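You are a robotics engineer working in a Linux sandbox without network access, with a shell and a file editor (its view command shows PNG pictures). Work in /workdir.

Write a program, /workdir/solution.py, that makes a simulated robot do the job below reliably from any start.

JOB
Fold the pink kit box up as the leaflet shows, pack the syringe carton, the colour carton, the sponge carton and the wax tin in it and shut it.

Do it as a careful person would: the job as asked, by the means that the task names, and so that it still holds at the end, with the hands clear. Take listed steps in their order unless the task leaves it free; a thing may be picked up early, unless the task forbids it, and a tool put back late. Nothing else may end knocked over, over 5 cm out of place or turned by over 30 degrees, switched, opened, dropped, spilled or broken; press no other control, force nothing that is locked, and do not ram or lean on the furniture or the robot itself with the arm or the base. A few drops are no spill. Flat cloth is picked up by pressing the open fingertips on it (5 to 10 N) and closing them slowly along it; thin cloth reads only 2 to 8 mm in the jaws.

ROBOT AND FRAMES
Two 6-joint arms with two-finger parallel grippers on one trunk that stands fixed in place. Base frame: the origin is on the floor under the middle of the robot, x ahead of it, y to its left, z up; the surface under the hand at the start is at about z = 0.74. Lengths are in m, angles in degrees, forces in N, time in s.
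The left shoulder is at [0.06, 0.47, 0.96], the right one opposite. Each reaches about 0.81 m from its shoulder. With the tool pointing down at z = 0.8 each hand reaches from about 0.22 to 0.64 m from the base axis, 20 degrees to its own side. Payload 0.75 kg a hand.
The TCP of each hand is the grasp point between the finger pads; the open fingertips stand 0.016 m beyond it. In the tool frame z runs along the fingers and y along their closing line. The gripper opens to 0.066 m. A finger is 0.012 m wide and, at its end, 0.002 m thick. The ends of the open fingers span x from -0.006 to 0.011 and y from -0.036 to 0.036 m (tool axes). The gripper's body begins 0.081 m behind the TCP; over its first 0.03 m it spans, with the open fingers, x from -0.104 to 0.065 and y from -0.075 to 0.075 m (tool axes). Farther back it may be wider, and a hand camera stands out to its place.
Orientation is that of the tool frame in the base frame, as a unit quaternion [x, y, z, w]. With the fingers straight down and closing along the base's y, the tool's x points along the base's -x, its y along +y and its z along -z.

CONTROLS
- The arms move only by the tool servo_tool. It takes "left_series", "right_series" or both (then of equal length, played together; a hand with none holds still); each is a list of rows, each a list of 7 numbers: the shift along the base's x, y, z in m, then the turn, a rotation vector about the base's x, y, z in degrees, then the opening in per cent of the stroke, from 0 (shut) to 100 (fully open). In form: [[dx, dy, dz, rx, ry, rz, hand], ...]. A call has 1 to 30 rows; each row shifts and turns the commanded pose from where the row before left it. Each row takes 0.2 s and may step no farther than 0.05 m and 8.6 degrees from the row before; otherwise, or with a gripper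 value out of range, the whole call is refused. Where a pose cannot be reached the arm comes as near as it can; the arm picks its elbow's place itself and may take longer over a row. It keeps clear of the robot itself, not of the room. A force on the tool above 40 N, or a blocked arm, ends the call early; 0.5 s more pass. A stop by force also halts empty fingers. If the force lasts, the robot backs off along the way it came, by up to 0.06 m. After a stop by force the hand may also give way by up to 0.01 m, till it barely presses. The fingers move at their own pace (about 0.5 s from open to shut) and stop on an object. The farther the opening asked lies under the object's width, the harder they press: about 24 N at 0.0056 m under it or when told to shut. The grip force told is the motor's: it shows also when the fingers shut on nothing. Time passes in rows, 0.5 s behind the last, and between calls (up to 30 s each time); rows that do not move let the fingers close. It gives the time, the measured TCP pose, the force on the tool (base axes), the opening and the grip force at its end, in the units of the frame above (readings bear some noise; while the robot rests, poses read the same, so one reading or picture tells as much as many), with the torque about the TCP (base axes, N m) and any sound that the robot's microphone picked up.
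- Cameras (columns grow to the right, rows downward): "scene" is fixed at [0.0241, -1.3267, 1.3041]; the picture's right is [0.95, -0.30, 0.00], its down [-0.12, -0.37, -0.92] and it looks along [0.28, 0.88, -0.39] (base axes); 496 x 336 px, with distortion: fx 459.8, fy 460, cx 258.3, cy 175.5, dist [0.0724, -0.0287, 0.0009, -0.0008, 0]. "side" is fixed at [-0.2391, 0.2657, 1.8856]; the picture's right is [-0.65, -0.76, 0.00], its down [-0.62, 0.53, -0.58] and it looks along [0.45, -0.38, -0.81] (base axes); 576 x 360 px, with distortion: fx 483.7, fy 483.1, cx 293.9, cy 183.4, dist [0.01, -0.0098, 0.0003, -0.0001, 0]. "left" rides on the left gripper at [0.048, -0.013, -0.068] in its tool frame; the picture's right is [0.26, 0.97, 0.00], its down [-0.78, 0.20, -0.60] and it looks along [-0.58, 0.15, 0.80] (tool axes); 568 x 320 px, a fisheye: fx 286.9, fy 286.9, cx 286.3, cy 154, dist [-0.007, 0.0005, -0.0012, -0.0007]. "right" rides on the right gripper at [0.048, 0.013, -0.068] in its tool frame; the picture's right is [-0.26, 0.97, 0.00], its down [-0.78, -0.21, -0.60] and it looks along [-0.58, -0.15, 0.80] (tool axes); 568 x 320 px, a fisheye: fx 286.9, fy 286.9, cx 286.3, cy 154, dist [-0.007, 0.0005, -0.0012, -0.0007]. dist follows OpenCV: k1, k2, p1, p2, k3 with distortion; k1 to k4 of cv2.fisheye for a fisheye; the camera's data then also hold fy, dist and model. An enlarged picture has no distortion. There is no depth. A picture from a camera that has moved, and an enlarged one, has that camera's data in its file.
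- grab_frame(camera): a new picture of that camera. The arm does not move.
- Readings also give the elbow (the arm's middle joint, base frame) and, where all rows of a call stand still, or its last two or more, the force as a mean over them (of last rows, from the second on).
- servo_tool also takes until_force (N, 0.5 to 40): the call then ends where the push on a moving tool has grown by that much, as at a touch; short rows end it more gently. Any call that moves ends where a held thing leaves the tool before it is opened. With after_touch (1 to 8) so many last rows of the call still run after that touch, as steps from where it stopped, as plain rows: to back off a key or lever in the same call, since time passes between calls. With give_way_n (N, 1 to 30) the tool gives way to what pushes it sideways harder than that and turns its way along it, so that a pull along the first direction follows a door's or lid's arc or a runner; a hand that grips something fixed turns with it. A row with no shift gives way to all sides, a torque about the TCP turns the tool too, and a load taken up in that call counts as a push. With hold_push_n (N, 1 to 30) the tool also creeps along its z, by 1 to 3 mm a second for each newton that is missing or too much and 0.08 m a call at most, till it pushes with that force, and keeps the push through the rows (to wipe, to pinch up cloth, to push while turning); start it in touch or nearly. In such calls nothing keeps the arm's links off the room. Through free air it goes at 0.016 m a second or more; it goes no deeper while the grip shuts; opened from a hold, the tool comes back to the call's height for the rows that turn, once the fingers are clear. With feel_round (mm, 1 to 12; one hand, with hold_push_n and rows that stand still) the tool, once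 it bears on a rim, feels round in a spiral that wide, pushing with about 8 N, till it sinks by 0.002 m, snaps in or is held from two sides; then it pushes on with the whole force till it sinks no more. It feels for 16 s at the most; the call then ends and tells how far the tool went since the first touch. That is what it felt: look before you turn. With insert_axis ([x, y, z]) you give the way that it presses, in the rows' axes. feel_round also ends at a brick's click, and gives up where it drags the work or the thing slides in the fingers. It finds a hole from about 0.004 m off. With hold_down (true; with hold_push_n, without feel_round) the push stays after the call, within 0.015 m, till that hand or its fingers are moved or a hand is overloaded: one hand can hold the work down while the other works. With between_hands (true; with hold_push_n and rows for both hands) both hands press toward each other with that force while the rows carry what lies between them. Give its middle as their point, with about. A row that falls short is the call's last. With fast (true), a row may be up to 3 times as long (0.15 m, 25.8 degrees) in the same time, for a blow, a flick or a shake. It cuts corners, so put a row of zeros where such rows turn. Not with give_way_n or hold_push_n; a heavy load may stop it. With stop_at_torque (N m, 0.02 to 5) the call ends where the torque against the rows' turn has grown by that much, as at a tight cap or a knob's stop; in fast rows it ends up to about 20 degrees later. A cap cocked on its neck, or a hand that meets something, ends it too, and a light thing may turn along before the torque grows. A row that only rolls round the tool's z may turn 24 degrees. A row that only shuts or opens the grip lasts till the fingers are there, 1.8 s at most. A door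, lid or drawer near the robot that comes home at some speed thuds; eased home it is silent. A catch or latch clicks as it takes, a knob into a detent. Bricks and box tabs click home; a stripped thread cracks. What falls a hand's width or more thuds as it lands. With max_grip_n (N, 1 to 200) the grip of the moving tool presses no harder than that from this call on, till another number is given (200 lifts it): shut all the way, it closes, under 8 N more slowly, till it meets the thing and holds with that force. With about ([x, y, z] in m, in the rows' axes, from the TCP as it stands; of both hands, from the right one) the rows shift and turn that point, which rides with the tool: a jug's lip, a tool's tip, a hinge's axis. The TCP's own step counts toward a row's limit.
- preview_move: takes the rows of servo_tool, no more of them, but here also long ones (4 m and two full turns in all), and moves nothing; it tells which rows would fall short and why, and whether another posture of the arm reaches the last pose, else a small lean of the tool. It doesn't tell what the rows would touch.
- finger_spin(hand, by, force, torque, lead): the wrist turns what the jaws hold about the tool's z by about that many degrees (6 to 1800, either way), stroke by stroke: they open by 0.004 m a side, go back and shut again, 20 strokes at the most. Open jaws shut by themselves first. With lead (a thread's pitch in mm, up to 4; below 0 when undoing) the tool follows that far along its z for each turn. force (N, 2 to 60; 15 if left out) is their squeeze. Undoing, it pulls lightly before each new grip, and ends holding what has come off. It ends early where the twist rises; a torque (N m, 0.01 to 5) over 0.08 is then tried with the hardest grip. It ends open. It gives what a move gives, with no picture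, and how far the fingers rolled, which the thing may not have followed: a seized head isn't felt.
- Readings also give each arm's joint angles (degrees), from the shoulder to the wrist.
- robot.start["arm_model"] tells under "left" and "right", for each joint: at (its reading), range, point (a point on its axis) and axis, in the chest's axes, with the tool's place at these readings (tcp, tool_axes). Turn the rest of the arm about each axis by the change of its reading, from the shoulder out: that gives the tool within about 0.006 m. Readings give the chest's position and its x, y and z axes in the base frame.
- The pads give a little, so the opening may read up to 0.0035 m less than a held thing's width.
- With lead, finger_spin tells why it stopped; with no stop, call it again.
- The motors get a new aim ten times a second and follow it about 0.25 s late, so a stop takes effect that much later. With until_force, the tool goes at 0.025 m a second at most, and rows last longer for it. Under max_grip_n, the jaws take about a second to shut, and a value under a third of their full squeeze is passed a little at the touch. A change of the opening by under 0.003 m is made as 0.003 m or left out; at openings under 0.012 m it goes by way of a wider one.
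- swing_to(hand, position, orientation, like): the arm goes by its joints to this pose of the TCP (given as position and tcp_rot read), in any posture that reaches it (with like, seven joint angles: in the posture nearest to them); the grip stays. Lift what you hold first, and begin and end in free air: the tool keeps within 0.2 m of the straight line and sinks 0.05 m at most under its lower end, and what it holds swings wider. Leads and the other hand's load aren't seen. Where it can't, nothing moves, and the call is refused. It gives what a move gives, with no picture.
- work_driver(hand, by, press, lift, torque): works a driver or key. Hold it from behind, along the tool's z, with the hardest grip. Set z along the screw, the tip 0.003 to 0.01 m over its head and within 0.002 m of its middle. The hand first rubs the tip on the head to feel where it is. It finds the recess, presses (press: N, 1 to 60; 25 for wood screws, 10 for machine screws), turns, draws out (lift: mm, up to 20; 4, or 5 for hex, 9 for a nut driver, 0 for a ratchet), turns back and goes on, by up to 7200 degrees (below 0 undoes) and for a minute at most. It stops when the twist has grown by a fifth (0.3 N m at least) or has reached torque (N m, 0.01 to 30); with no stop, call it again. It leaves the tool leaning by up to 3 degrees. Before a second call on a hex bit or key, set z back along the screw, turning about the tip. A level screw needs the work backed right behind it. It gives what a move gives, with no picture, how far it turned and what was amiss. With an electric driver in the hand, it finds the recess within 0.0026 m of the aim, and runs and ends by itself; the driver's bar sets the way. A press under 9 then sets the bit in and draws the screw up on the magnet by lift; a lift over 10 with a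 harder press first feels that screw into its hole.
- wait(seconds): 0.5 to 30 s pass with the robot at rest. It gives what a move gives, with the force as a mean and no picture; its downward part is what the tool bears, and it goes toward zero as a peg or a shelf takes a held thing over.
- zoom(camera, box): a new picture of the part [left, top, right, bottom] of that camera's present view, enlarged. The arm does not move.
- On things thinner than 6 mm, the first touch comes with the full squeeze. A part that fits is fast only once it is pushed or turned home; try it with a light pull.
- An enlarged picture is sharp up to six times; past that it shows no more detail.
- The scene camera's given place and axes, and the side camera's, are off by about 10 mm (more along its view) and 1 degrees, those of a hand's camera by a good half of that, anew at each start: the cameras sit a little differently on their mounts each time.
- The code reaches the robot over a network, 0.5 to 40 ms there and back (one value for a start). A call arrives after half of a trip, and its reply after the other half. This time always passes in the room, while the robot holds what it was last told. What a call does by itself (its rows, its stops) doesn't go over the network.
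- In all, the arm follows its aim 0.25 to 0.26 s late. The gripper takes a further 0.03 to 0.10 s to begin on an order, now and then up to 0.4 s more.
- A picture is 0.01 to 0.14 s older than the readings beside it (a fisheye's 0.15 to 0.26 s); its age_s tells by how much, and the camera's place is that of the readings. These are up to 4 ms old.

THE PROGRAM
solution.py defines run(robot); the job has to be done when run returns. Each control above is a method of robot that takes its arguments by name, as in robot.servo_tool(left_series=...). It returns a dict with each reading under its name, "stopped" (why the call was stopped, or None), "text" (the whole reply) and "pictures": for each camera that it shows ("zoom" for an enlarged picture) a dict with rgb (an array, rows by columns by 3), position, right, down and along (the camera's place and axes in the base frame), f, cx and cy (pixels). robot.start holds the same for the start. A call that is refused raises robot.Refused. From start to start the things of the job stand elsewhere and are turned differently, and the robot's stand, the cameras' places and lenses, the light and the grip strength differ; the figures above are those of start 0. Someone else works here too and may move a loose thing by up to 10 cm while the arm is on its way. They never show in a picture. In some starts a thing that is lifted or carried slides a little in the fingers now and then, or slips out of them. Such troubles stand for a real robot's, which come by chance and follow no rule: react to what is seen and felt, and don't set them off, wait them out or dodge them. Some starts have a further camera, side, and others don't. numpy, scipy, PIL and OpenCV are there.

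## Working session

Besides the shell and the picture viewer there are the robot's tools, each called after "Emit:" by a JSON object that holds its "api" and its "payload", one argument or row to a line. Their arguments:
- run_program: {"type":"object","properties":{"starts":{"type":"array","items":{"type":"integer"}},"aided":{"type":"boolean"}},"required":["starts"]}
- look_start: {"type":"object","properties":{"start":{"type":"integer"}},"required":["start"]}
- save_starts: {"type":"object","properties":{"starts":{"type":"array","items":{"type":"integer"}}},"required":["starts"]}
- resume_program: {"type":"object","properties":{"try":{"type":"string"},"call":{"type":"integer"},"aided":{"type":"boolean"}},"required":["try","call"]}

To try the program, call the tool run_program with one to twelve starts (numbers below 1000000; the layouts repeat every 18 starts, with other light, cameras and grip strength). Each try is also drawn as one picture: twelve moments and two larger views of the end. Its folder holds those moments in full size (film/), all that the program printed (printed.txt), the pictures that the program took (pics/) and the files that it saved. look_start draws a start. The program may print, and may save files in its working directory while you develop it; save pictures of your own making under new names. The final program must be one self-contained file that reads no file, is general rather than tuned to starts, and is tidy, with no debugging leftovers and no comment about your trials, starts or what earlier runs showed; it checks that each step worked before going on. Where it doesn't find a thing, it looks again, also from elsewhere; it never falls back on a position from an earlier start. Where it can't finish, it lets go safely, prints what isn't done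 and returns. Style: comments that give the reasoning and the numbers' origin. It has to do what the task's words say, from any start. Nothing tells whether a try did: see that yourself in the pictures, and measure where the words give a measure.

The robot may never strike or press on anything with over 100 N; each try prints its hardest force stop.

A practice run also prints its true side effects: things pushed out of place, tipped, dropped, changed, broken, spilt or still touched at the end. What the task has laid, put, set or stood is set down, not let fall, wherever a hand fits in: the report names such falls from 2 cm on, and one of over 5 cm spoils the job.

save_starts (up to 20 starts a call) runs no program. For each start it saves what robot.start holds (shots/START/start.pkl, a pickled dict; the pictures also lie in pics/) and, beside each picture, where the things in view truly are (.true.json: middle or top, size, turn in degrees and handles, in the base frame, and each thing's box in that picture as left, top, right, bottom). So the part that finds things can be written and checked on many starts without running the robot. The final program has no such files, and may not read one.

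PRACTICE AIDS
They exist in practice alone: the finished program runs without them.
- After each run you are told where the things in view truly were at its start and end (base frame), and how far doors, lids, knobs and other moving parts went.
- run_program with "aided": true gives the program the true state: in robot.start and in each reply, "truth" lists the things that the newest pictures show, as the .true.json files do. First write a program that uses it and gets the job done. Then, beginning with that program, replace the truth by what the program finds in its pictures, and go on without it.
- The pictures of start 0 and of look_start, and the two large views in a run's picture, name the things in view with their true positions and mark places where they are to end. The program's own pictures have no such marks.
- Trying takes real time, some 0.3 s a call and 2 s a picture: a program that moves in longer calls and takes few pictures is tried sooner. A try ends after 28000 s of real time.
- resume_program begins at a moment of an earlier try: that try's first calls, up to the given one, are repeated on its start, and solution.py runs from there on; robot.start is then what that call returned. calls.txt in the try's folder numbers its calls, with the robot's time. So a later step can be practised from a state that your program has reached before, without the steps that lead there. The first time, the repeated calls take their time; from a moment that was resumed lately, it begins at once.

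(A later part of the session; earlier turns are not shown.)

```bash
cd /workdir; ls dev runs; wc dev/*.py
```

```text
dev:
arm.py
base.py
bot0.py
bot1.py
comp.py
e1.py
e10.py
e11.py
e12.py
e13.py
e14.py
e15.py
e16.py
e2.py
e3.py
e4.py
e5.py
e6.py
e7.py
e8.py
e9.py
geo0.py
groups.pkl
mk.sh
mont.py
o.sh
plot.py
show.py
t1.py
t2.py
t3.py
t4.py
t5.py
t6.py
t7.py
t8.py
truepose.npy
vis.py

runs:
002_start2
003_start4
004_start8
005_start4
006_start4
007_start4
008_start4
009_start4
010_start4
011_start4
012_start4
013_start4
014_start4
015_start4
016_start4
017_start4
018_start4
019_start4
020_start4
021_start4
022_start4
023_start4
  124   392  7526 dev/arm.py
   77   158  3630 dev/base.py
   43   154  2813 dev/bot0.py
   50   154  2780 dev/bot1.py
   62   174  4247 dev/comp.py
   20    37  1676 dev/e1.py
   10    15   558 dev/e10.py
   20    42  1003 dev/e11.py
   25    34  1415 dev/e12.py
   13    18   692 dev/e13.py
   10    18   698 dev/e14.py
   19    35  1247 dev/e15.py
    6     8   323 dev/e16.py
   11    16   518 dev/e2.py
   16    30   719 dev/e3.py
   13    20   773 dev/e4.py
   17    23   800 dev/e5.py
    8    14   382 dev/e6.py
   15    23   739 dev/e7.py
   18    23   857 dev/e8.py
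   15    20   686 dev/e9.py
   34   142  1644 dev/geo0.py
   14    49   828 dev/mont.py
    9    27   721 dev/plot.py
    8    56   645 dev/show.py
   16    41   845 dev/t1.py
    8    18   925 dev/t2.py
   73   165  4787 dev/t3.py
   24    67  1198 dev/t4.py
   46   121  3183 dev/t5.py
   31   113  2127 dev/t6.py
   12    44   640 dev/t7.py
   16    31   841 dev/t8.py
  122   312  7669 dev/vis.py
 1005  2594 60135 total
```

```bash
cd /workdir/dev; cat base.py vis.py
```

```text
import numpy as np, cv2, pickle, time
from scipy.spatial.transform import Rotation as Rot
from scipy.optimize import least_squares

SIGN={'left':-1.0,'right':1.0}
def rot(axis,deg):
    a=np.radians(deg);c,s=np.cos(a),np.sin(a)
    if axis=='x':return np.array([[1,0,0],[0,c,-s],[0,s,c]])
    if axis=='y':return np.array([[c,0,s],[0,1,0],[-s,0,c]])
    return np.array([[c,-s,0],[s,c,0],[0,0,1]])
def T(R=None,p=None):
    M=np.eye(4)
    if R is not None:M[:3,:3]=R
    if p is not None:M[:3,3]=p
    return M
def inv(M):return T(M[:3,:3].T,-M[:3,:3].T@M[:3,3])
def app(M,P):return np.asarray(P)@M[:3,:3].T+M[:3,3]
def twist(x):return T(Rot.from_rotvec(x[3:6]).as_matrix(),x[:3])
def untwist(M):return np.r_[M[:3,3],Rot.from_matrix(M[:3,:3]).as_rotvec()]
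DOWN=np.diag([-1.,1,-1])
def down(yaw=0,pitch=0,roll=0):
    return rot('z',yaw)@rot('y',pitch)@rot('x',roll)@DOWN
def links(h,q):
    s=SIGN[h]
    A=T(rot('z',s*q[0]),[0.06,-s*0.47,0.96])
    B=A@T(rot('y',q[1]))
    C=B@T(rot('y',q[2]),[0.0596,0,0.3])
    D=C@T(rot('z',s*q[3]),[0,0,0.2])
    E=D@T(rot('y',q[4]),[0,0,0.1])
    F=E@T(rot('z',s*q[5]),[0,0,0.1997])
    return A,B,C,D,E,F
def fk(h,q):return links(h,q)[-1]
LIM=np.array([[-175,175],[-104,70],[2,178],[-175,175],[-105,126],[-175,175]],float)
def ik(h,M,flip=False):
    s=SIGN[h];w=M[:3,3]-0.1997*M[:3,2]-[0.06,-s*0.47,0.96]
    head=np.degrees(np.arctan2(w[1],w[0]));r=np.hypot(w[0],w[1]);d=np.linalg.norm(w)
    L1=np.hypot(0.0596,0.3);o=np.degrees(np.arctan2(0.0596,0.3))
    c=(d*d-L1*L1-0.09)/(2*L1*0.3)
    if abs(c)>1:return None
    e=np.arccos(c);a=np.arctan2(r,w[2])-np.arctan2(0.3*np.sin(e),L1+0.3*np.cos(e))
    q2=np.degrees(a)-o;q3=np.degrees(e)+o
    W=(rot('z',head)@rot('y',q2+q3)).T@M[:3,:3]
    q5=np.degrees(np.arccos(np.clip(W[2,2],-1,1)));q4=np.degrees(np.arctan2(W[1,2],W[0,2]));q6=np.degrees(np.arctan2(W[2,1],-W[2,0]))
    if flip:q5=-q5;q4=(q4+360)%360-180;q6=(q6+360)%360-180
    return np.array([s*head,q2,q3,s*q4,q5,s*q6])
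def margin(h,M):
    q=ik(h,M)
    return -99 if q is None else min((q-LIM[:,0]).min(),(LIM[:,1]-q).min())
def joints(r,h):return np.array(r[h+'_joint angles'])[[0,1,3,4,5,6]]
def pose(r,h):return T(Rot.from_quat(r[h+'_tcp_rot']).as_matrix(),r[h+'_position'])
def campose(p):
    R=np.column_stack([p['right'],p['down'],p['along']]);u,_,v=np.linalg.svd(R)
    return T(u@v,p['position'])
def project(p,X):
    """camera-frame points -> pixels"""
    X=np.asarray(X,float);z=np.maximum(X[...,2],1e-4);x,y=X[...,0]/z,X[...,1]/z
    m=p.get('model')
    if m=='fisheye':
        rr=np.hypot(X[...,0],X[...,1])+1e-12;t=np.arctan2(rr,X[...,2]);k=p['dist'];t2=t*t
        s=t*(1+t2*(k[0]+t2*(k[1]+t2*(k[2]+t2*k[3]))))/rr;x,y=X[...,0]*s,X[...,1]*s
    elif m=='radial':
        k=p['dist'];r2=np.minimum(x*x+y*y,1.0);s=1+r2*(k[0]+r2*(k[1]+r2*k[4]))
        x,y=x*s+2*k[2]*x*y+k[3]*(r2+2*x*x),y*s+k[2]*(r2+2*y*y)+2*k[3]*x*y
    return np.stack([p['f']*x+p['cx'],p.get('fy',p['f'])*y+p['cy']],-1)
def rays(p,uv):
    uv=np.asarray(uv,float);x=(uv[...,0]-p['cx'])/p['f'];y=(uv[...,1]-p['cy'])/p.get('fy',p['f'])
    m=p.get('model')
    if m=='fisheye':
        td=np.hypot(x,y)+1e-12;t=td.copy();k=p['dist']
        for _ in range(6):t2=t*t;t=td/(1+t2*(k[0]+t2*(k[1]+t2*(k[2]+t2*k[3]))))
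        return np.stack([x/td*np.sin(t),y/td*np.sin(t),np.cos(t)],-1)
    if m=='radial':
        k=p['dist'];x0,y0=x,y
        for _ in range(8):
            r2=x*x+y*y;s=1+r2*(k[0]+r2*(k[1]+r2*k[4]))
            x,y=(x0-2*k[2]*x*y-k[3]*(r2+2*x*x))/s,(y0-k[2]*(r2+2*y*y)-2*k[3]*x*y)/s
    d=np.stack([x,y,np.ones_like(x)],-1);return d/np.linalg.norm(d,axis=-1,keepdims=True)
from scipy.ndimage import map_coordinates
TIP=np.array([0.0036,0,0.016])
def finger_model(w):
    X=[];N=[];Tn=[]
    for s in(-1,1):
        A=np.array([8.5,s*w*500,16]);B=np.array([-1.35,s*w*500,16]);A2=A+[0,s*2.1,0]
        a=np.array([0.2,s*0.44,-1]);b=np.array([-0.36,s*0.1,-1])
        for p,q,n in[(A2+a,A2+a*25,[0,s,0.3]),(A+(B-A)*0.15,A+(B-A)*0.85,[0,0,1]),(B+b,B+b*35,[-1,0,0])]:
            for k in np.linspace(0,1,12):X.append(p+(q-p)*k);N.append(n);Tn.append((q-p)/np.linalg.norm(q-p))
    return np.array(X)/1000,np.array(Tn),np.array(N,float)
def chan(p,name):
    if name not in p:
        a=p['rgb'].astype(np.float32)
        p[name]=cv2.GaussianBlur({'pink':lambda:a[...,0]-a[...,1],'dark':lambda:-a.mean(2)}[name](),(0,0),0.8)
    return p[name]
def search(p,name,X,Tn,N,rng,least):
    """X,Tn,N in the camera frame"""
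    a=project(p,X);t=project(p,X+Tn*1e-4)-a;o=project(p,X+N*1e-4)-a
    n=np.c_[-t[:,1],t[:,0]];n/=np.linalg.norm(n,axis=1)[:,None]+1e-12;n*=np.sign((n*o).sum(1))[:,None]
    k=np.arange(-rng-3,rng+3.1,0.5);Q=a[:,None]+n[:,None]*k[None,:,None];H,W=p['rgb'].shape[:2]
    ok=(a[:,0]>4)&(a[:,0]<W-5)&(a[:,1]>4)&(a[:,1]<H-5)&(X[:,2]>0.01)
    pr=map_coordinates(chan(p,name),[Q[...,1],Q[...,0]],order=1,mode='nearest')
    g=(pr[:,:-4]-pr[:,4:]);j=(g*np.exp(-0.5*(k[2:-2]/rng)**2))[:,1:-1].argmax(1)+1;r=np.arange(len(j));y0,y1,y2=g[r,j-1],g[r,j],g[r,j+1]
    off=k[j+2]+0.25*np.clip((y0-y2)/np.minimum(y0-2*y1+y2,-1e-6),-2,2);ok&=y1>least
    return ok,a+n*off[:,None],n
def fit_fingers(p,HE0,w):
    X,Tn,N=finger_model(w);y=np.zeros(6)
    for rng in(30,20,10,5,3):
        C=inv(HE0@twist(y));ok,q,n=search(p,'dark',app(C,X),Tn@C[:3,:3].T,N@C[:3,:3].T,rng,15)
        s=least_squares(lambda y:np.r_[((project(p,app(inv(HE0@twist(y)),X[ok]))-q[ok])*n[ok]).sum(1),y*100],y,loss='cauchy',f_scale=rng/6);y=s.x
    return HE0@twist(y),int((abs(s.fun[:-6])<0.5).sum())
def finger_mask(p,HE,w,grow=4):
    m=np.zeros(p['rgb'].shape[:2],np.uint8);C=inv(HE)
    for s in(-1,1):
        secs=[]
        for hgt,xa,xb in((0,8.5,-1.35),(40,17,-16),(52,28,-20),(62,30,-24),(80,24,-26)):
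            secs.append([[x,s*(w*500+y),16-hgt] for x in(xa,xb) for y in(0,2.1+0.44*min(hgt,58))])
        secs=np.array(secs)/1000
        for a,b in zip(secs[:-1],secs[1:]):
            for k in np.arange(0,1,0.25):
                P=np.r_[a+(b-a)*k,a+(b-a)*(k+0.25)]
                cv2.fillConvexPoly(m,cv2.convexHull(np.clip(project(p,app(C,P)),-3000,3000).astype(np.int32)),1)
    return cv2.dilate(m,np.ones((2*grow+1,2*grow+1),np.uint8))
TH=0.003
def _half(pts,s):return np.array(pts,float)*[s,1]/1000
def _both(pts):a=np.array(pts,float);return np.r_[a,(a*[-1,1])[::-1]]/1000
# name: parent, hinge point, outward direction, outline
PANELS={'base':(None,None,None,_both([(91.6,76.6),(91.6,-76.6)]))}
for nm,s in(('left',1),('right',-1)):
    PANELS[nm+' side']=('base',(s*91.6,0),(s,0),_half([(91.6,73.3),(138.3,73.3),(138.3,-73.3),(91.6,-73.3)],s))
    PANELS[nm+' front ear']=(nm+' side',(s*115,73.3),(0,1),_half([(94.6,73.3),(94.6,132.3),(126.2,132.3),(136.4,112.5),(136.4,73.3)],s))
    PANELS[nm+' back ear']=(nm+' side',(s*115,-73.3),(0,-1),_half([(94.6,-73.3),(94.6,-126.6),(126.7,-126.6),(136.5,-106.4),(136.5,-73.3)],s))
PANELS['front wall']=('base',(0,76.6),(0,1),_both([(92.7,123.7),(92.7,81.5),(91.6,76.6)]))
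PANELS['wall top']=('front wall',(0,123.7),(0,1),_both([(88.3,130.4),(88.7,123.7)]))
PANELS['inner wall']=('wall top',(0,130.4),(0,1),_both([(33,174.4),(34.5,177.4),(65.9,177.4),(67.3,174.4),(85.4,174.4),(88.3,130.4)]))
PANELS['back wall']=('base',(0,-76.6),(0,-1),_both([(91.6,-76.6),(91.6,-123.6)]))
PANELS['lid']=('back wall',(0,-123.6),(0,-1),_both([(87.9,-123.6),(87.9,-266.9)]))
for nm,s in(('left',1),('right',-1)):
    PANELS[nm+' lid wing']=('lid',(s*87,-195),(s,0),_half([(87.9,-128.8),(95,-130.4),(103.9,-136.3),(114.9,-149.8),(126.4,-171.3),(126.4,-243.8),(87.9,-258.9)],s))
PANELS['lid flap']=('lid',(0,-266.9),(0,-1),_both([(82.3,-266.9),(70.9,-304.4)]))
HINGES=[n for n in PANELS if n!='base']
def frames(ang):
    F={'base':np.eye(4)}
    for n in HINGES:
        par,pt,d,_=PANELS[n];c=np.array([pt[0]/1000,pt[1]/1000,TH/2]);R=Rot.from_rotvec(np.radians(ang.get(n,0))*np.array([d[1],-d[0],0.])).as_matrix()
        F[n]=F[par]@T(R,c-R@c)
    return F
def inside(poly,P):
    a=poly[None];b=np.roll(poly,-1,0)[None];P=P[:,None]
    c=((a[...,1]>P[...,1])!=(b[...,1]>P[...,1]))&(P[...,0]<(b[...,0]-a[...,0])*(P[...,1]-a[...,1])/(b[...,1]-a[...,1]+1e-15)+a[...,0])
    return c.sum(1)%2==1
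def edge_samples(ds=0.003):
    out={}
    for n,(_,_,_,poly) in PANELS.items():
        loops=[poly]+([_half([(32,72.2),(32,67.6),(68.5,67.6),(68.5,72.2)],s) for s in(1,-1)] if n=='base' else[]);S=[]
        for li,L in enumerate(loops):
            sg=np.sign(np.sum(L[:,0]*np.roll(L[:,1],-1)-L[:,1]*np.roll(L[:,0],-1)))*(1 if li==0 else -1)
            for a,b in zip(L,np.roll(L,-1,0)):
                l=np.linalg.norm(b-a);k=int(l/ds);t=(b-a)/l
                for i in range(k):S.append([*(a+(b-a)*(i+0.5)/k),*t,sg*t[1],-sg*t[0]])
        S=np.array(S);fold=np.zeros(len(S),bool)
        for m,(_,_,_,pm) in PANELS.items():
            if m!=n and(PANELS[m][0]==n or PANELS[n][0]==m):fold|=inside(pm,S[:,:2]+S[:,4:]*0.0006)
        out[n]=S[~fold]
    return out
EDGES=edge_samples()
def visible_edges(ang,eye,names=None):
    """eye in box frame -> panel index, local point, tangent, normal"""
    F=frames(ang);I=[];P=[];Tn=[];N=[];W=[];loc={n:app(inv(F[n]),eye) for n in PANELS}
    for i,n in enumerate(PANELS):
        if names and n not in names:continue
        S=EDGES[n];e=loc[n];z=TH if e[2]>TH/2 else 0;X=np.c_[S[:,:2],np.full(len(S),z)]
        keep=abs(e[2]-z)/np.linalg.norm(X-e,axis=1)>0.12
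        I+=[i]*keep.sum();P.append(X[keep]);Tn.append(np.c_[S[keep,2:4],np.zeros(keep.sum())]);N.append(np.c_[S[keep,4:6],np.zeros(keep.sum())]);W.append(app(F[n],X[keep]))
    I=np.array(I,int);P,Tn,N,W=map(np.concatenate,(P,Tn,N,W));ok=np.ones(len(I),bool)
    for i,n in enumerate(PANELS):
        X=app(inv(F[n]),W);e=loc[n]
        for z in(0,TH):
            t=(z-X[:,2])/(e[2]-X[:,2]+1e-12);hit=(t>0.003)&(t<1)&(I!=i)&ok
            j=np.where(hit)[0];ok[j[inside(PANELS[n][3],(X[j]+(e-X[j])*t[j,None])[:,:2])]]=False
    return I[ok],P[ok],Tn[ok],N[ok]
def place(ang,I,P):
    F=np.array(list(frames(ang).values()))[I];return np.einsum('nij,nj->ni',F[:,:3,:3],P)+F[:,:3,3],F[:,:3,:3]
def fit_box(p,C0,ang,mask=None,free=(),rngs=(20,12,6,3,3),sig=(0.01,3)):
    """C0: camera in box frame"""
    x=np.zeros(6+len(free));w=np.r_[[0.3/sig[0]]*3,[0.3/np.radians(sig[1])]*3,[0.3/10]*len(free)]
    def st(x):return C0@twist(x[:6]),{**ang,**{n:ang.get(n,0)+a for n,a in zip(free,x[6:])}}
    for rng in rngs:
        C,a=st(x);I,P,Tn,N=visible_edges(a,C[:3,3]);X,R=place(a,I,P);Ci=inv(C);R=Ci[:3,:3]@R
        ok,q,n=search(p,'pink',app(Ci,X),np.einsum('nij,nj->ni',R,Tn),np.einsum('nij,nj->ni',R,N),rng,10)
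        if mask is not None:
            qi=np.clip(np.round(q).astype(int),0,np.array(mask.shape[::-1])-1);ok&=mask[qi[:,1],qi[:,0]]==0
        def f(x):
            C,a=st(x);Y=place(a,I[ok],P[ok])[0] if free else X[ok]
            return np.r_[((project(p,app(inv(C),Y))-q[ok])*n[ok]).sum(1),x*w]
        s=least_squares(f,x,loss='cauchy',f_scale=rng/6,x_scale='jac',max_nfev=15);x=s.x
    return *st(x),int((abs(s.fun[:ok.sum()])<0.7).sum())
def draw(p,C,ang):
    im=p['rgb'][...,::-1].copy();I,P,_,_=visible_edges(ang,C[:3,3])
    for a in project(p,app(inv(C),place(ang,I,P)[0])):
        if abs(a).max()<2000:cv2.circle(im,(int(round(a[0])),int(round(a[1]))),0,(0,255,0),-1)
    return im
```

```bash
cd /workdir/dev; cat arm.py comp.py e16.py mk.sh o.sh show.py
```

```text
MM=1e-3
BAND=np.array([0.37,0.8,0.33,0.22,0.18,0.33])
def hand(tip,yaw=0,lean=0,toward=0,side=0,w=0.0):
    """tool pose from the tip point (mm). yaw: heading of the camera's view; the hand leans by lean towards heading toward. side: +-1 = that finger's inner corner"""
    R=rot('z',toward)@rot('y',lean)@rot('z',-toward)@rot('z',yaw)@DOWN
    return T(R,np.array(tip)*MM-R@(TIP+[0,side*w*MM/2,0]))
def about(axis,deg,point):
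    R=Rot.from_rotvec(np.array(axis,float)*np.radians(deg)).as_matrix();c=np.array(point)*MM
    return T(R,c-R@c)
def sh(*d):return T(None,np.array(d)*MM)
def split(h,M):
    z=-M[:3,2];ax=np.cross([0,0,1],z);n=np.linalg.norm(ax);lean=ax/(n+1e-12)*np.arctan2(n,z[2])
    Y=Rot.from_rotvec(-lean).as_matrix()@M[:3,:3]@DOWN;mid=SIGN[h]*np.radians(45)
    return np.r_[app(M,TIP),lean,(np.arctan2(Y[1,0],Y[0,0])-mid+np.pi)%(2*np.pi)-np.pi+mid]
def join(x):
    R=Rot.from_rotvec(x[3:6]).as_matrix()@rot('z',np.degrees(x[6]))@DOWN
    return T(R,x[:3]-R@TIP)
class Arm:
    def __init__(s,h,r):
        s.h=h;s.e=np.zeros(6);s.r=r;s.cmd=pose(r,h);s.lag=np.zeros(6);s.goal=s.cmd.copy();s.k=1;s.g=r[h+'_gripper_width']*1000;s.HE=None
    @property
    def q(s):return ik(s.h,pose(s.r,s.h))
    @property
    def true(s):return fk(s.h,s.q+s.e)
    @property
    def width(s):return s.r[s.h+'_gripper_width']
    @property
    def force(s):return np.array(s.r[s.h+'_wrist_force'])
    def dense(s,poses,grips,step,turn,fresh):
        a=split(s.h,s.true if fresh else s.goal);out=[];g0=s.g
        for M,g in zip(poses,grips):
            b=split(s.h,M);n=int(max(np.linalg.norm(b[:3]-a[:3])/step,np.degrees(np.linalg.norm(b[3:]-a[3:]))/turn,0.001)-1e-6)+1
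            out+=[(join(a+(b-a)*k/n),g0+(g-g0)*k/n) for k in range(1,n+1)];a=b;g0=g
        return out
    def rows(s,path,fresh):
        q0=s.q if fresh else ik(s.h,s.goal)-s.e;rows=[];C=s.cmd;lag=s.lag;states=[]
        for M,g in path:
            q=ik(s.h,M)
            if q is None:raise RuntimeError('unreachable')
            q=q-s.e;lag=np.clip(lag+(q-q0)/0.06,-1,1);q0=q;N=fk(s.h,q+BAND*lag)
            d=N[:3,3]-C[:3,3];w=Rot.from_matrix(N[:3,:3]@C[:3,:3].T).as_rotvec(degrees=True)
            k=min(1,0.049/(np.linalg.norm(d)+1e-9),8.5/(np.linalg.norm(w)+1e-9));d,w=d*k,w*k
            C=T(Rot.from_rotvec(w,degrees=True).as_matrix()@C[:3,:3],C[:3,3]+d)
            rows.append([*map(float,d),*map(float,w),float(np.clip(g/0.66,0,100))]);states.append((C,lag,M,g))
        return rows,states
    def learn(s):
        miss=s.q+s.e-ik(s.h,s.goal);c=ik(s.h,s.cmd)
        if c is not None:s.cmd=fk(s.h,c+miss*abs(s.lag)*max(1/s.k,0.6));s.k+=1
    def lost(s):s.cmd=pose(s.r,s.h);s.goal=s.true;s.lag=np.zeros(6);s.k=1
class Bot:
    def __init__(s,robot):
        s.robot=robot;s.r=robot.start;s.out=open('out.txt','w');s.n=0;s.truth={};s.ang={};s.fixed=dict(robot.start['pictures'])
        s.arm={h:Arm(h,s.r) for h in SIGN};s.L,s.R=s.arm['left'],s.arm['right'];s.note(s.r);s.B=None
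    def fingers(s):
        for h,a in s.arm.items():
            p=s.robot.start['pictures'][h];a.HE,n=fit_fingers(p,inv(pose(s.r,h))@campose(p),a.width)
    def p(s,*a):print(s.n,*a,file=s.out,flush=True)
    def note(s,r):
        for t in r.get('truth',[]):s.truth[t['name'].replace('pink kit box ','')]=t
    def call(s,name,**kw):
        r=getattr(s.robot,name)(**kw);s.n+=1;s.note(r)
        if 'left_position' in r:
            s.r=r
            for a in s.arm.values():a.r=r
        return r
    def wait(s,t=0.5):s.call('wait',seconds=t)
    def at(s,a):return inv(s.B)@a.true
    def tip(s,a,side=0):return app(s.at(a),TIP+[0,side*a.width/2,0])*1000
    def move(s,a,poses,g=None,step=25,turn=6,free=False,fresh=False,world=False,tag='',quiet=False,other=None,**kw):
        def prep(a,poses,g):
            if isinstance(poses,np.ndarray) and poses.ndim==2:poses=[poses]
            gs=[a.g if g is None else g]*len(poses) if np.ndim(g)==0 else g
            if np.ndim(g)==0 and g is not None:a.g=g
            return a.dense([M if world else s.B@M for M in poses],gs,step*MM,turn,fresh)
        P={a:prep(a,poses,g)}
        if other:P[other[0]]=prep(*other)
        n=max(map(len,P.values()));plan={x:x.rows(p+[p[-1]]*(n-len(p)),fresh) for x,p in P.items()}
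        for i in range(0,n,30):
            r=s.call('servo_tool',**{x.h+'_series':rows[i:i+30] for x,(rows,_) in plan.items()},**kw)
            for x,(_,st) in plan.items():x.cmd,x.lag,x.goal,x.g=st[min(i+30,n)-1]
            if r['stopped']:break
        extra=[k+':'+str(v)[:120] for k,v in r.items() if not k.startswith(('left_','right_','chest','text','truth','pictures','stopped','time_s')) and 'joints allow' not in k]
        if free:s.wait()
        for x in plan:
            e=(app(x.true,TIP)-app(x.goal,TIP))@s.B[:3,:3]*1000
            if not quiet or r['stopped'] or extra:s.p(tag,x.h[0],'tip',np.round(s.tip(x),1),'err',np.round(e,1),'F',np.round(x.force@s.B[:3,:3]),'w %.1f'%(x.width*1000),'G',s.r[x.h+'_grip_force'],r['stopped'] or '',*extra)
            if r['stopped'] or np.linalg.norm(e)>30:x.lost()
            elif free:x.learn()
        return r
    def exact(s,a,M,tol=1.0,n=3,**kw):
        s.move(a,M,free=True,fresh=True,quiet=True,**kw);M=a.goal
        for i in range(n):
            if np.linalg.norm(app(a.true,TIP)-app(M,TIP))<tol*MM:break
            s.move(a,M,world=True,free=True,fresh=True,quiet=True)
        s.p('exact',a.h[0],np.round(s.tip(a),1),'err',np.round((app(a.true,TIP)-app(M,TIP))*1000,1))
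    def g(s,a):return inv(s.B)@a.goal
    def grip(s,a,g,**kw):return s.move(a,[s.g(a)]*2,g=g,**kw)
    def snap(s,cam,box=None):
        q=s.call('grab_frame',camera=cam) if box is None else s.call('zoom',camera=cam,box=[float(b) for b in box])
        return list(q['pictures'].values())[0]
    def look(s,cam,centre,rad):
        p=s.fixed[cam];X=app(inv(campose(p)),centre);c=project(p,X);k=rad/np.linalg.norm(X)*p['f'];a=p['rgb'].shape[1]/p['rgb'].shape[0]
        return s.snap(cam,[max(0,c[0]-k*a),max(0,c[1]-k),min(p['rgb'].shape[1],c[0]+k*a),min(p['rgb'].shape[0],c[1]+k)])
    def angles(s):
        b=s.truth.get('pink kit box',{})
        return ' '.join('%s=%.1f'%(''.join(w[0] for w in n.split()),t['now']) for n,t in sorted(s.truth.items()) if 'now' in t and abs(t['now'])>0.5)+' %s %s t%s'%(b.get('centre'),b.get('yaw'),b.get('tilt'))
    def watch(s,at=(0,0,20),rad=0.1,cam='scene',tag=''):
        s.look(cam,app(s.B,np.array(at)*MM),rad);s.p(tag,'   watch',s.angles())
    def see(s,a,calib=False,free=(),tag=''):
        s.wait();p=s.snap(a.h);s.ang.update({n:t['now'] for n,t in s.truth.items() if 'now' in t})
        M0=s.at(a);C,an,n=fit_box(p,M0@a.HE,s.ang,finger_mask(p,a.HE,a.width),free)
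        M=C@inv(a.HE)
        if calib:a.e=ik(a.h,s.B@M)-a.q;a.goal=a.true
        cv2.imwrite('fit_%03d.png'%s.n,draw(p,C,an))
        s.p(tag,'   see',a.h[0],n,'tip',np.round(app(M,TIP)*1000,1),'d',np.round((app(M,TIP)-app(M0,TIP))*1000,1),s.angles())
    def truebox(s):
        b=s.truth['pink kit box'];s.B=T(rot('z',b['yaw']-180),[*b['centre'][:2],0.74])
    def dump(s,name):
        s.p('STATE',name);pickle.dump(({h:{k:v for k,v in a.__dict__.items() if k!='r'} for h,a in s.arm.items()},s.B,s.ang,s.truth,{c:{**p,'rgb':p['rgb'][:,:,:1]*0} for c,p in s.fixed.items()},s.n),open(name+'.pkl','wb'))
    def load(s,path):
        A,s.B,s.ang,s.truth,s.fixed,s.n=pickle.load(open(path,'rb'))
        for h in A:s.arm[h].__dict__.update(A[h])
def run(robot):
    np.set_printoptions(suppress=True);main(Bot(robot))
def cs(a):return np.array([np.cos(np.radians(a)),np.sin(np.radians(a))])
class Crease:
    def __init__(s,name,L,at,yaw,pt=None):
        _,p,d,_=PANELS[name];s.name=name;s.L=L;s.d=np.array([*d,0.]);s.t=np.array([-d[1],d[0],0.])
        s.o=s.d*(s.d[:2]@p)*1000+abs(s.t)*at;s.yaw=yaw;s.head=np.degrees(np.arctan2(-d[1],-d[0]))
        s.side=1 if (rot('z',yaw)@[0,1,0])@s.d<0 else -1
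    def pose(s,d,al,w,z=3):return hand(s.o-s.d*d+[0,0,z],s.yaw,al,s.head,s.side,w)
    def edge(s,th):return s.L*cs(th)+1.5*cs(th-90)+[0,1.5]
    def width(s,d,al,th):
        N=np.array([-d,3.]);e=s.edge(th)-N;we=e@cs(al)-0.1*max(0,e@cs(al+90));n=cs(th-90)
        wt=(1.5+(np.array([0,1.5])-N)@n)/(cs(al)@n) if cs(al)@n>0.05 else 1e3
        return we if th<90+al-6 else wt
def logW(b,a,c,t=''):
    b.snap(a.h);m=np.array(b.r[a.h+'_moment'])@b.B[:3,:3];F=a.force@b.B[:3,:3]
    f=lambda x:np.round([(x-c.o)@c.d,x[2]],1)
    b.p(t,'th',b.truth[c.name]['now'],b.truth['pink kit box']['centre'][:2],'needle',f(b.tip(a,c.side)),'pen',f(b.tip(a,-c.side)),'F',np.round([F@c.d,F@c.t,F[2]]),'sh %.2f'%share(b,a,c),'w %.1f G %.1f'%(a.width*1e3,b.r[a.h+'_grip_force']),b.r['stopped'] or '')
def share(b,a,c):
    m=np.array(b.r[a.h+'_moment'])@b.B[:3,:3];F=a.force@b.B[:3,:3]
    return 0.5+(m@c.t+0.016*F@c.d)/max(F[2],8)/max(a.width,0.02)
def truepose(b):
    P=[];Q=[];F=frames({n:t['now'] for n,t in b.truth.items() if 'now' in t})
    for n in('left side','right side','front wall','back wall'):
        t=b.truth[n];P.append([*np.array(PANELS[n][1])/1000]);Q.append(t['pivot'][:2])
    P,Q=np.array(P),np.array(Q);q=Q-Q.mean(0);yaw=np.degrees(np.arctan2(np.sum(P[:,0]*q[:,1]-P[:,1]*q[:,0]),np.sum(P*q)))
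    b.B=T(rot('z',yaw),[*Q.mean(0),0.74])
def sync(b):b.snap('side');b.snap('scene');truepose(b);b.ang={n:t['now'] for n,t in b.truth.items() if 'now' in t}
def leave(b,a,c,d,al,w):
    b.move(a,[c.pose(d,al,w+(66-w)*k/4,3) for k in(1,2,3,4)],g=[w+(66-w)*k/4 for k in(1,2,3,4)],quiet=True,max_grip_n=200)
    b.move(a,[c.pose(d,al,66,12),c.pose(d-5,min(al,15),66,60)],free=True,quiet=True)
def stage1(b,a,c,P=22,G=11,top=24):
    d=66-c.L-5;hold=dict(hold_push_n=P,hold_down=True,quiet=True)
    b.move(a,c.pose(d,-2.6,66,40),g=66,free=True,quiet=True);b.see(a,True)
    b.exact(a,c.pose(d,-2.6,66,7),1.5)
    al=-2.6;b.move(a,[c.pose(d,al,66,3)]*6,**hold);logW(b,a,c,'press')
    for i in range(6):
        s=share(b,a,c)
        if 0.4<s<0.85:break
        al+=np.clip((0.62-s)*1.0,-0.6,0.6);b.move(a,[c.pose(d,al,66,3)]*3,**hold);logW(b,a,c,'level')
    b.move(a,[c.pose(d,al,66-k,3) for k in(1,2,3,4,5,5,5)],g=30,max_grip_n=G,**hold);logW(b,a,c,'grip')
    w=a.width*1000;d=w-c.L
    G0=b.g(a);piv=app(G0,TIP+[0,c.side*w/2000,0])*1000
    b.move(a,about(c.t,-top,piv)@G0,turn=1.5,**hold);logW(b,a,c,'top')
    G0=b.g(a);b.move(a,[G0]*2,g=w+8,quiet=True,max_grip_n=200);logW(b,a,c,'open')
    b.move(a,[sh(0,0,12)@G0,c.pose(d,0,66,50)],g=66,free=True,quiet=True)
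def stage2(b,a,c,th0,P=22,G=14,amax=45,end=160,wait=0,dmax=50,log=3):
    al=float(np.clip((th0-25)*0.4,-1,25))
    d=max(x for x in np.arange(5,dmax,0.5) if c.width(x,al,th0)<61);hold=dict(hold_push_n=P,hold_down=True,quiet=True)
    b.p('stage2 d',d,'al',al)
    b.move(a,c.pose(d,al,66,40),g=66,free=True,quiet=True)
    b.exact(a,c.pose(d,al,66,8),1.5)
    b.move(a,[c.pose(d,al,66,2)]*6,**hold);logW(b,a,c,'press')
    N=np.array([-d,3.]);h=(c.edge(th0)-N)@cs(al+90);path=[];w=c.width(d,al,th0)
    path+=[(al,66+(w-66)*k/3,th0) for k in(1,2,3)]
    for th in np.arange(th0+3,end,3):
        e=c.edge(th)-N;al=min(amax,max(al,np.degrees(np.arctan2(e[1],e[0])-np.arcsin(min(1,h/np.linalg.norm(e))))),al+3)
        if e@cs(al)+0.1*(e@cs(al+90))<2:break
        path.append((al,c.width(d,al,th),th))
    for part in np.array_split(np.array(path),log):
        b.move(a,[c.pose(d,x,w,2) for x,w,_ in part],g=[max(0,w-4) for _,w,_ in part],max_grip_n=G,**hold);logW(b,a,c,'%.0f/%.0f/%.0f'%tuple(part[-1]))
    if wait:b.wait(wait);logW(b,a,c,'held')
    back=[p for p in path[::-1][::3]]
    b.move(a,[c.pose(d,x,min(66,w+4),3+3*(t<100)) for x,w,t in back]+[c.pose(d,back[-1][0],66,10),c.pose(d,back[-1][0],66,55)],g=[min(66,w+4) for _,w,_ in back]+[66,66],max_grip_n=200,free=True,quiet=True)
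def main(b):
    b.load('/workdir/runs/022_start4/s1.pkl');R,L=b.R,b.L
    c=Crease('right side',46.7,-30,90)
    stage1(b,R,c);sync(b);b.p(b.angles());b.dump('s1')
    stage2(b,R,c,b.ang[c.name],log=5);sync(b);b.p(b.angles());b.dump('s2')
    stage2(b,R,c,b.ang[c.name],end=172,log=4);sync(b);b.p(b.angles());b.dump('s3')
#!/bin/bash
cd /workdir/dev; cat "$@" > ../solution.py
#!/bin/bash
d=$(ls -d /workdir/runs/* | tail -1); echo $d; sed -e 's/  */ /g' -e 's/\[ /[/g' -e 's/\. / /g' -e 's/\.\]/]/g' $d/out.txt | cut -c1-${2:-200} | sed -n "${1:-1,200}p"; tail -3 $d/printed.txt | cut -c1-200
import sys,glob,os;sys.path.insert(0,'/workdir/dev')
from base import *;from mont import mont
d=sorted(glob.glob('/workdir/runs/*'))[-1] if len(sys.argv)<6 else glob.glob('/workdir/runs/%03d*'%int(sys.argv[5]))[0]
what=sys.argv[1];cols=int(sys.argv[2]);sc=float(sys.argv[3]);sel=sys.argv[4] if len(sys.argv)>4 else ':'
fs=sorted(sum([glob.glob(d+'/'+w) for w in what.split(',')],[]),key=lambda f:''.join(c for c in f.split('/')[-1] if c.isdigit()))
fs=[f for f in fs if '/000_' not in f]
fs=[fs[int(i)] for i in sel.split(',') if int(i)<len(fs)] if ':' not in sel else eval('fs[%s]'%sel)
mont(fs,'/workdir/v/m.png',cols,sc,0.8);print(d,len(fs))
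```

View /workdir/start0/pics/000_side.png

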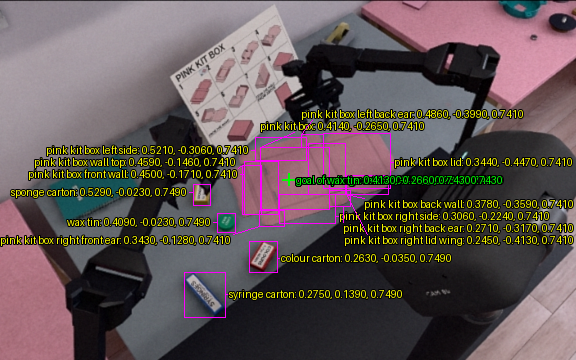

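```bash
cd /workdir; cat dev/e15.py; cat runs/022_start4/out.txt | cut -c1-200; cat runs/022_start4/calls.txt | cut -c1-120 | head -40
```

```text
def main(b):
    b.fingers();b.B=T(rot('z',-5.09),[0.4002,-0.0854,0.74]);R,L=b.R,b.L
    b.move(L,hand((0,350,200),-90,0,90))
    b.move(R,hand((-60,-100,130),90,10,-90),free=True);b.see(R,True)
    H=lambda u,z,l:hand((u,-40,z),90,l,0,-1,66)
    b.move(R,H(-77,40,-2.6),free=True);b.see(R,True)
    b.exact(R,H(-77,8,-2.6));b.see(R)
    b.dump('s1')
    def W(t=''):
        b.snap('right');m=np.array(b.r['right_moment'])@b.B[:3,:3]
        b.p(t,b.angles()[:60],'needle',np.round(b.tip(R,-1),1),'pen',np.round(b.tip(R,1),1),'F',np.round(R.force@b.B[:3,:3]),np.round(m,2),'w %.1f G %.1f'%(R.width*1e3,b.r['right_grip_force']),b.r['stopped'])
    kw=dict(hold_push_n=20,insert_axis=[0,0,-1],hold_down=True)
    b.call('servo_tool',right_series=[[0,0,0,0,0,0,100]]*6,**kw);W('press');b.p({k:v for k,v in b.r.items() if not k.startswith(('left','right','chest','text','truth'))})
    b.call('servo_tool',right_series=[[0,0,0,0,0,0,60]]*8,max_grip_n=11,**kw);W('grip')
    ax=b.B[:3,1]
    for i in range(8):
        M=pose(b.r,'right');c=app(R.true,TIP+[0,-R.width/2,0])-R.true[:3,3]
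        b.call('servo_tool',right_series=[[0,0,0,*(ax*1.5),50]]*4,about=list(c),**kw);W(i)
    b.call('servo_tool',right_series=[[0,0,0.003,0,0,0,100]]*4);W('rel')
1  l tip [ -1.3 351.9 197.7] err [-1.3  1.9 -2.3] F [ 1. -0.  1.] w 65.9 G 0.1 
3  r tip [ -61.5 -100.1  133. ] err [-1.5 -0.1  3. ] F [ 2.  2. -0.] w 65.9 G 0.1 
5     see r 339 tip [ -60.3 -101.5  130.8] d [ 1.2 -1.3 -2.3]  [0.4, -0.085, 0.741] 175.0 t0
7  r tip [-110.8  -43.7   35.2] err [-0.8 -3.7 -3.3] F [-0. -2.  1.] w 65.9 G 0.1 
9     see r 211 tip [-109.2  -45.7   35.9] d [ 1.6 -2.2  0.6]  [0.4, -0.085, 0.741] 175.0 t0
11 exact r [-110.1  -39.8    6.9] err [-0.1  0.2  0.4]
13     see r 149 tip [-109.8  -41.7    7.2] d [ 0.4 -1.9  0.4]  [0.4, -0.085, 0.741] 175.0 t0
13 STATE s1
15 press  [0.4, -0.085, 0.741] 175.0 t0 needle [-77.1 -39.5   3.1] pen [-142.9  -39.5   -0.1] F [ -4. -10.  24.] [-0.35  0.93  0.27] w 65.9 G 0.1 None
15 {'stopped': None, 'time_s': 18.1, 'pictures': {}}
17 grip  [0.398, -0.084, 0.741] 175.0 t0 needle [-85.4 -37.7   2.6] pen [-140.1  -37.9   -0.2] F [-3. -7. 18.] [-0.38 -0.09  0.04] w 54.8 G 8.6 None
19 0 rs=7.0 [0.399, -0.084, 0.741] 175.0 t0 needle [-85.2 -37.5   2.7] pen [-139.6  -37.6    5.6] F [-3. -6. 14.] [-0.19 -0.47 -0.08] w 54.4 G 9.2 None
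21 1 rs=13.9 [0.399, -0.084, 0.741] 174.0 t0 needle [-84.9 -37.    2.8] pen [-138.2  -36.8   11.3] F [-3. -9. 21.] [-0.24 -0.68 -0.08] w 54.0 G 8.9 None
23 2 rs=20.6 [0.4, -0.084, 0.741] 174.0 t0 needle [-85.  -37.    2.8] pen [-136.8  -36.7   16.5] F [-3. -6. 20.] [-0.21 -0.63  0.15] w 53.6 G 8.9 None
25 3 rs=27.4 [0.4, -0.083, 0.741] 174.0 t0 needle [-85.  -37.2   3. ] pen [-134.4  -36.8   21.8] F [-3. -6. 19.] [-0.13 -0.58  0.19] w 52.9 G 9.2 None
27 4 rs=34.4 [0.4, -0.083, 0.741] 174.0 t0 needle [-85.9 -37.6   3.1] pen [-131.5  -36.9   26.8] F [-2. -5. 21.] [-0.19 -0.42  0.08] w 51.4 G 8.0 None
29 5 rs=38.5 [0.4, -0.083, 0.741] 174.0 t0 needle [-89.5 -37.5   3.2] pen [-129.3  -36.7   29.4] F [-1. -6. 20.] [-0.11 -0.39  0.09] w 47.7 G 7.1 None
31 6 rs=41.8 [0.4, -0.083, 0.741] 174.0 t0 needle [-94.1 -37.6   3.3] pen [-127.8  -36.7   31.6] F [-3. -6. 19.] [-0.01 -0.33  0.05] w 44.0 G 9.4 None
33 7 bw=-0.9 rs=18.4 [0.398, -0.083, 0.742] 174.0 t1 needle [-95.4 -38.2   3.8] pen [-118.9  -37.2   28. ] F [ 2.  1. -2.] [ 0.11  0.02 -0.05] w 33.7 G 0.1 stopped in row 4 (right hand): the held thin
35 rel rs=18.4 [0.406, -0.079, 0.742] 174.0 t0 needle [-88.  -34.8   3.3] pen [-133.   -34.1   50.3] F [1. 2. 1.] [0.42 0.02 0.09] w 65.1 G 0.1 None
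1 3.8 s servo_tool
2 7.3 s servo_tool
3 8.4 s wait
4 9.4 s wait
5 9.4 s grab_frame
6 11.0 s servo_tool
7 12.1 s wait
8 13.1 s wait
9 13.1 s grab_frame
10 14.2 s servo_tool
11 15.2 s wait
12 16.2 s wait
13 16.2 s grab_frame
14 18.1 s servo_tool
15 18.1 s grab_frame
16 25.0 s servo_tool
17 25.1 s grab_frame
18 26.6 s servo_tool
19 26.6 s grab_frame
20 28.2 s servo_tool
21 28.2 s grab_frame
22 29.6 s servo_tool
23 29.6 s grab_frame
24 30.9 s servo_tool
25 31.0 s grab_frame
26 32.8 s servo_tool
27 32.9 s grab_frame
28 34.2 s servo_tool
29 34.2 s grab_frame
30 35.8 s servo_tool
31 35.8 s grab_frame
32 37.5 s servo_tool
33 37.6 s grab_frame
34 38.9 s servo_tool
35 38.9 s grab_frame
```

```bash
cd /workdir/dev; sed -i 's/s.o=s.d\*(s.d\[:2\]@p)\*1000+abs/s.o=s.d*(s.d[:2]@p)+abs/' comp.py; grep -n "s.o=" comp.py; ./mk.sh base.py vis.py arm.py comp.py e16.py
```

```text
5:        s.o=s.d*(s.d[:2]@p)+abs(s.t)*at;s.yaw=yaw;s.head=np.degrees(np.arctan2(-d[1],-d[0]))
```

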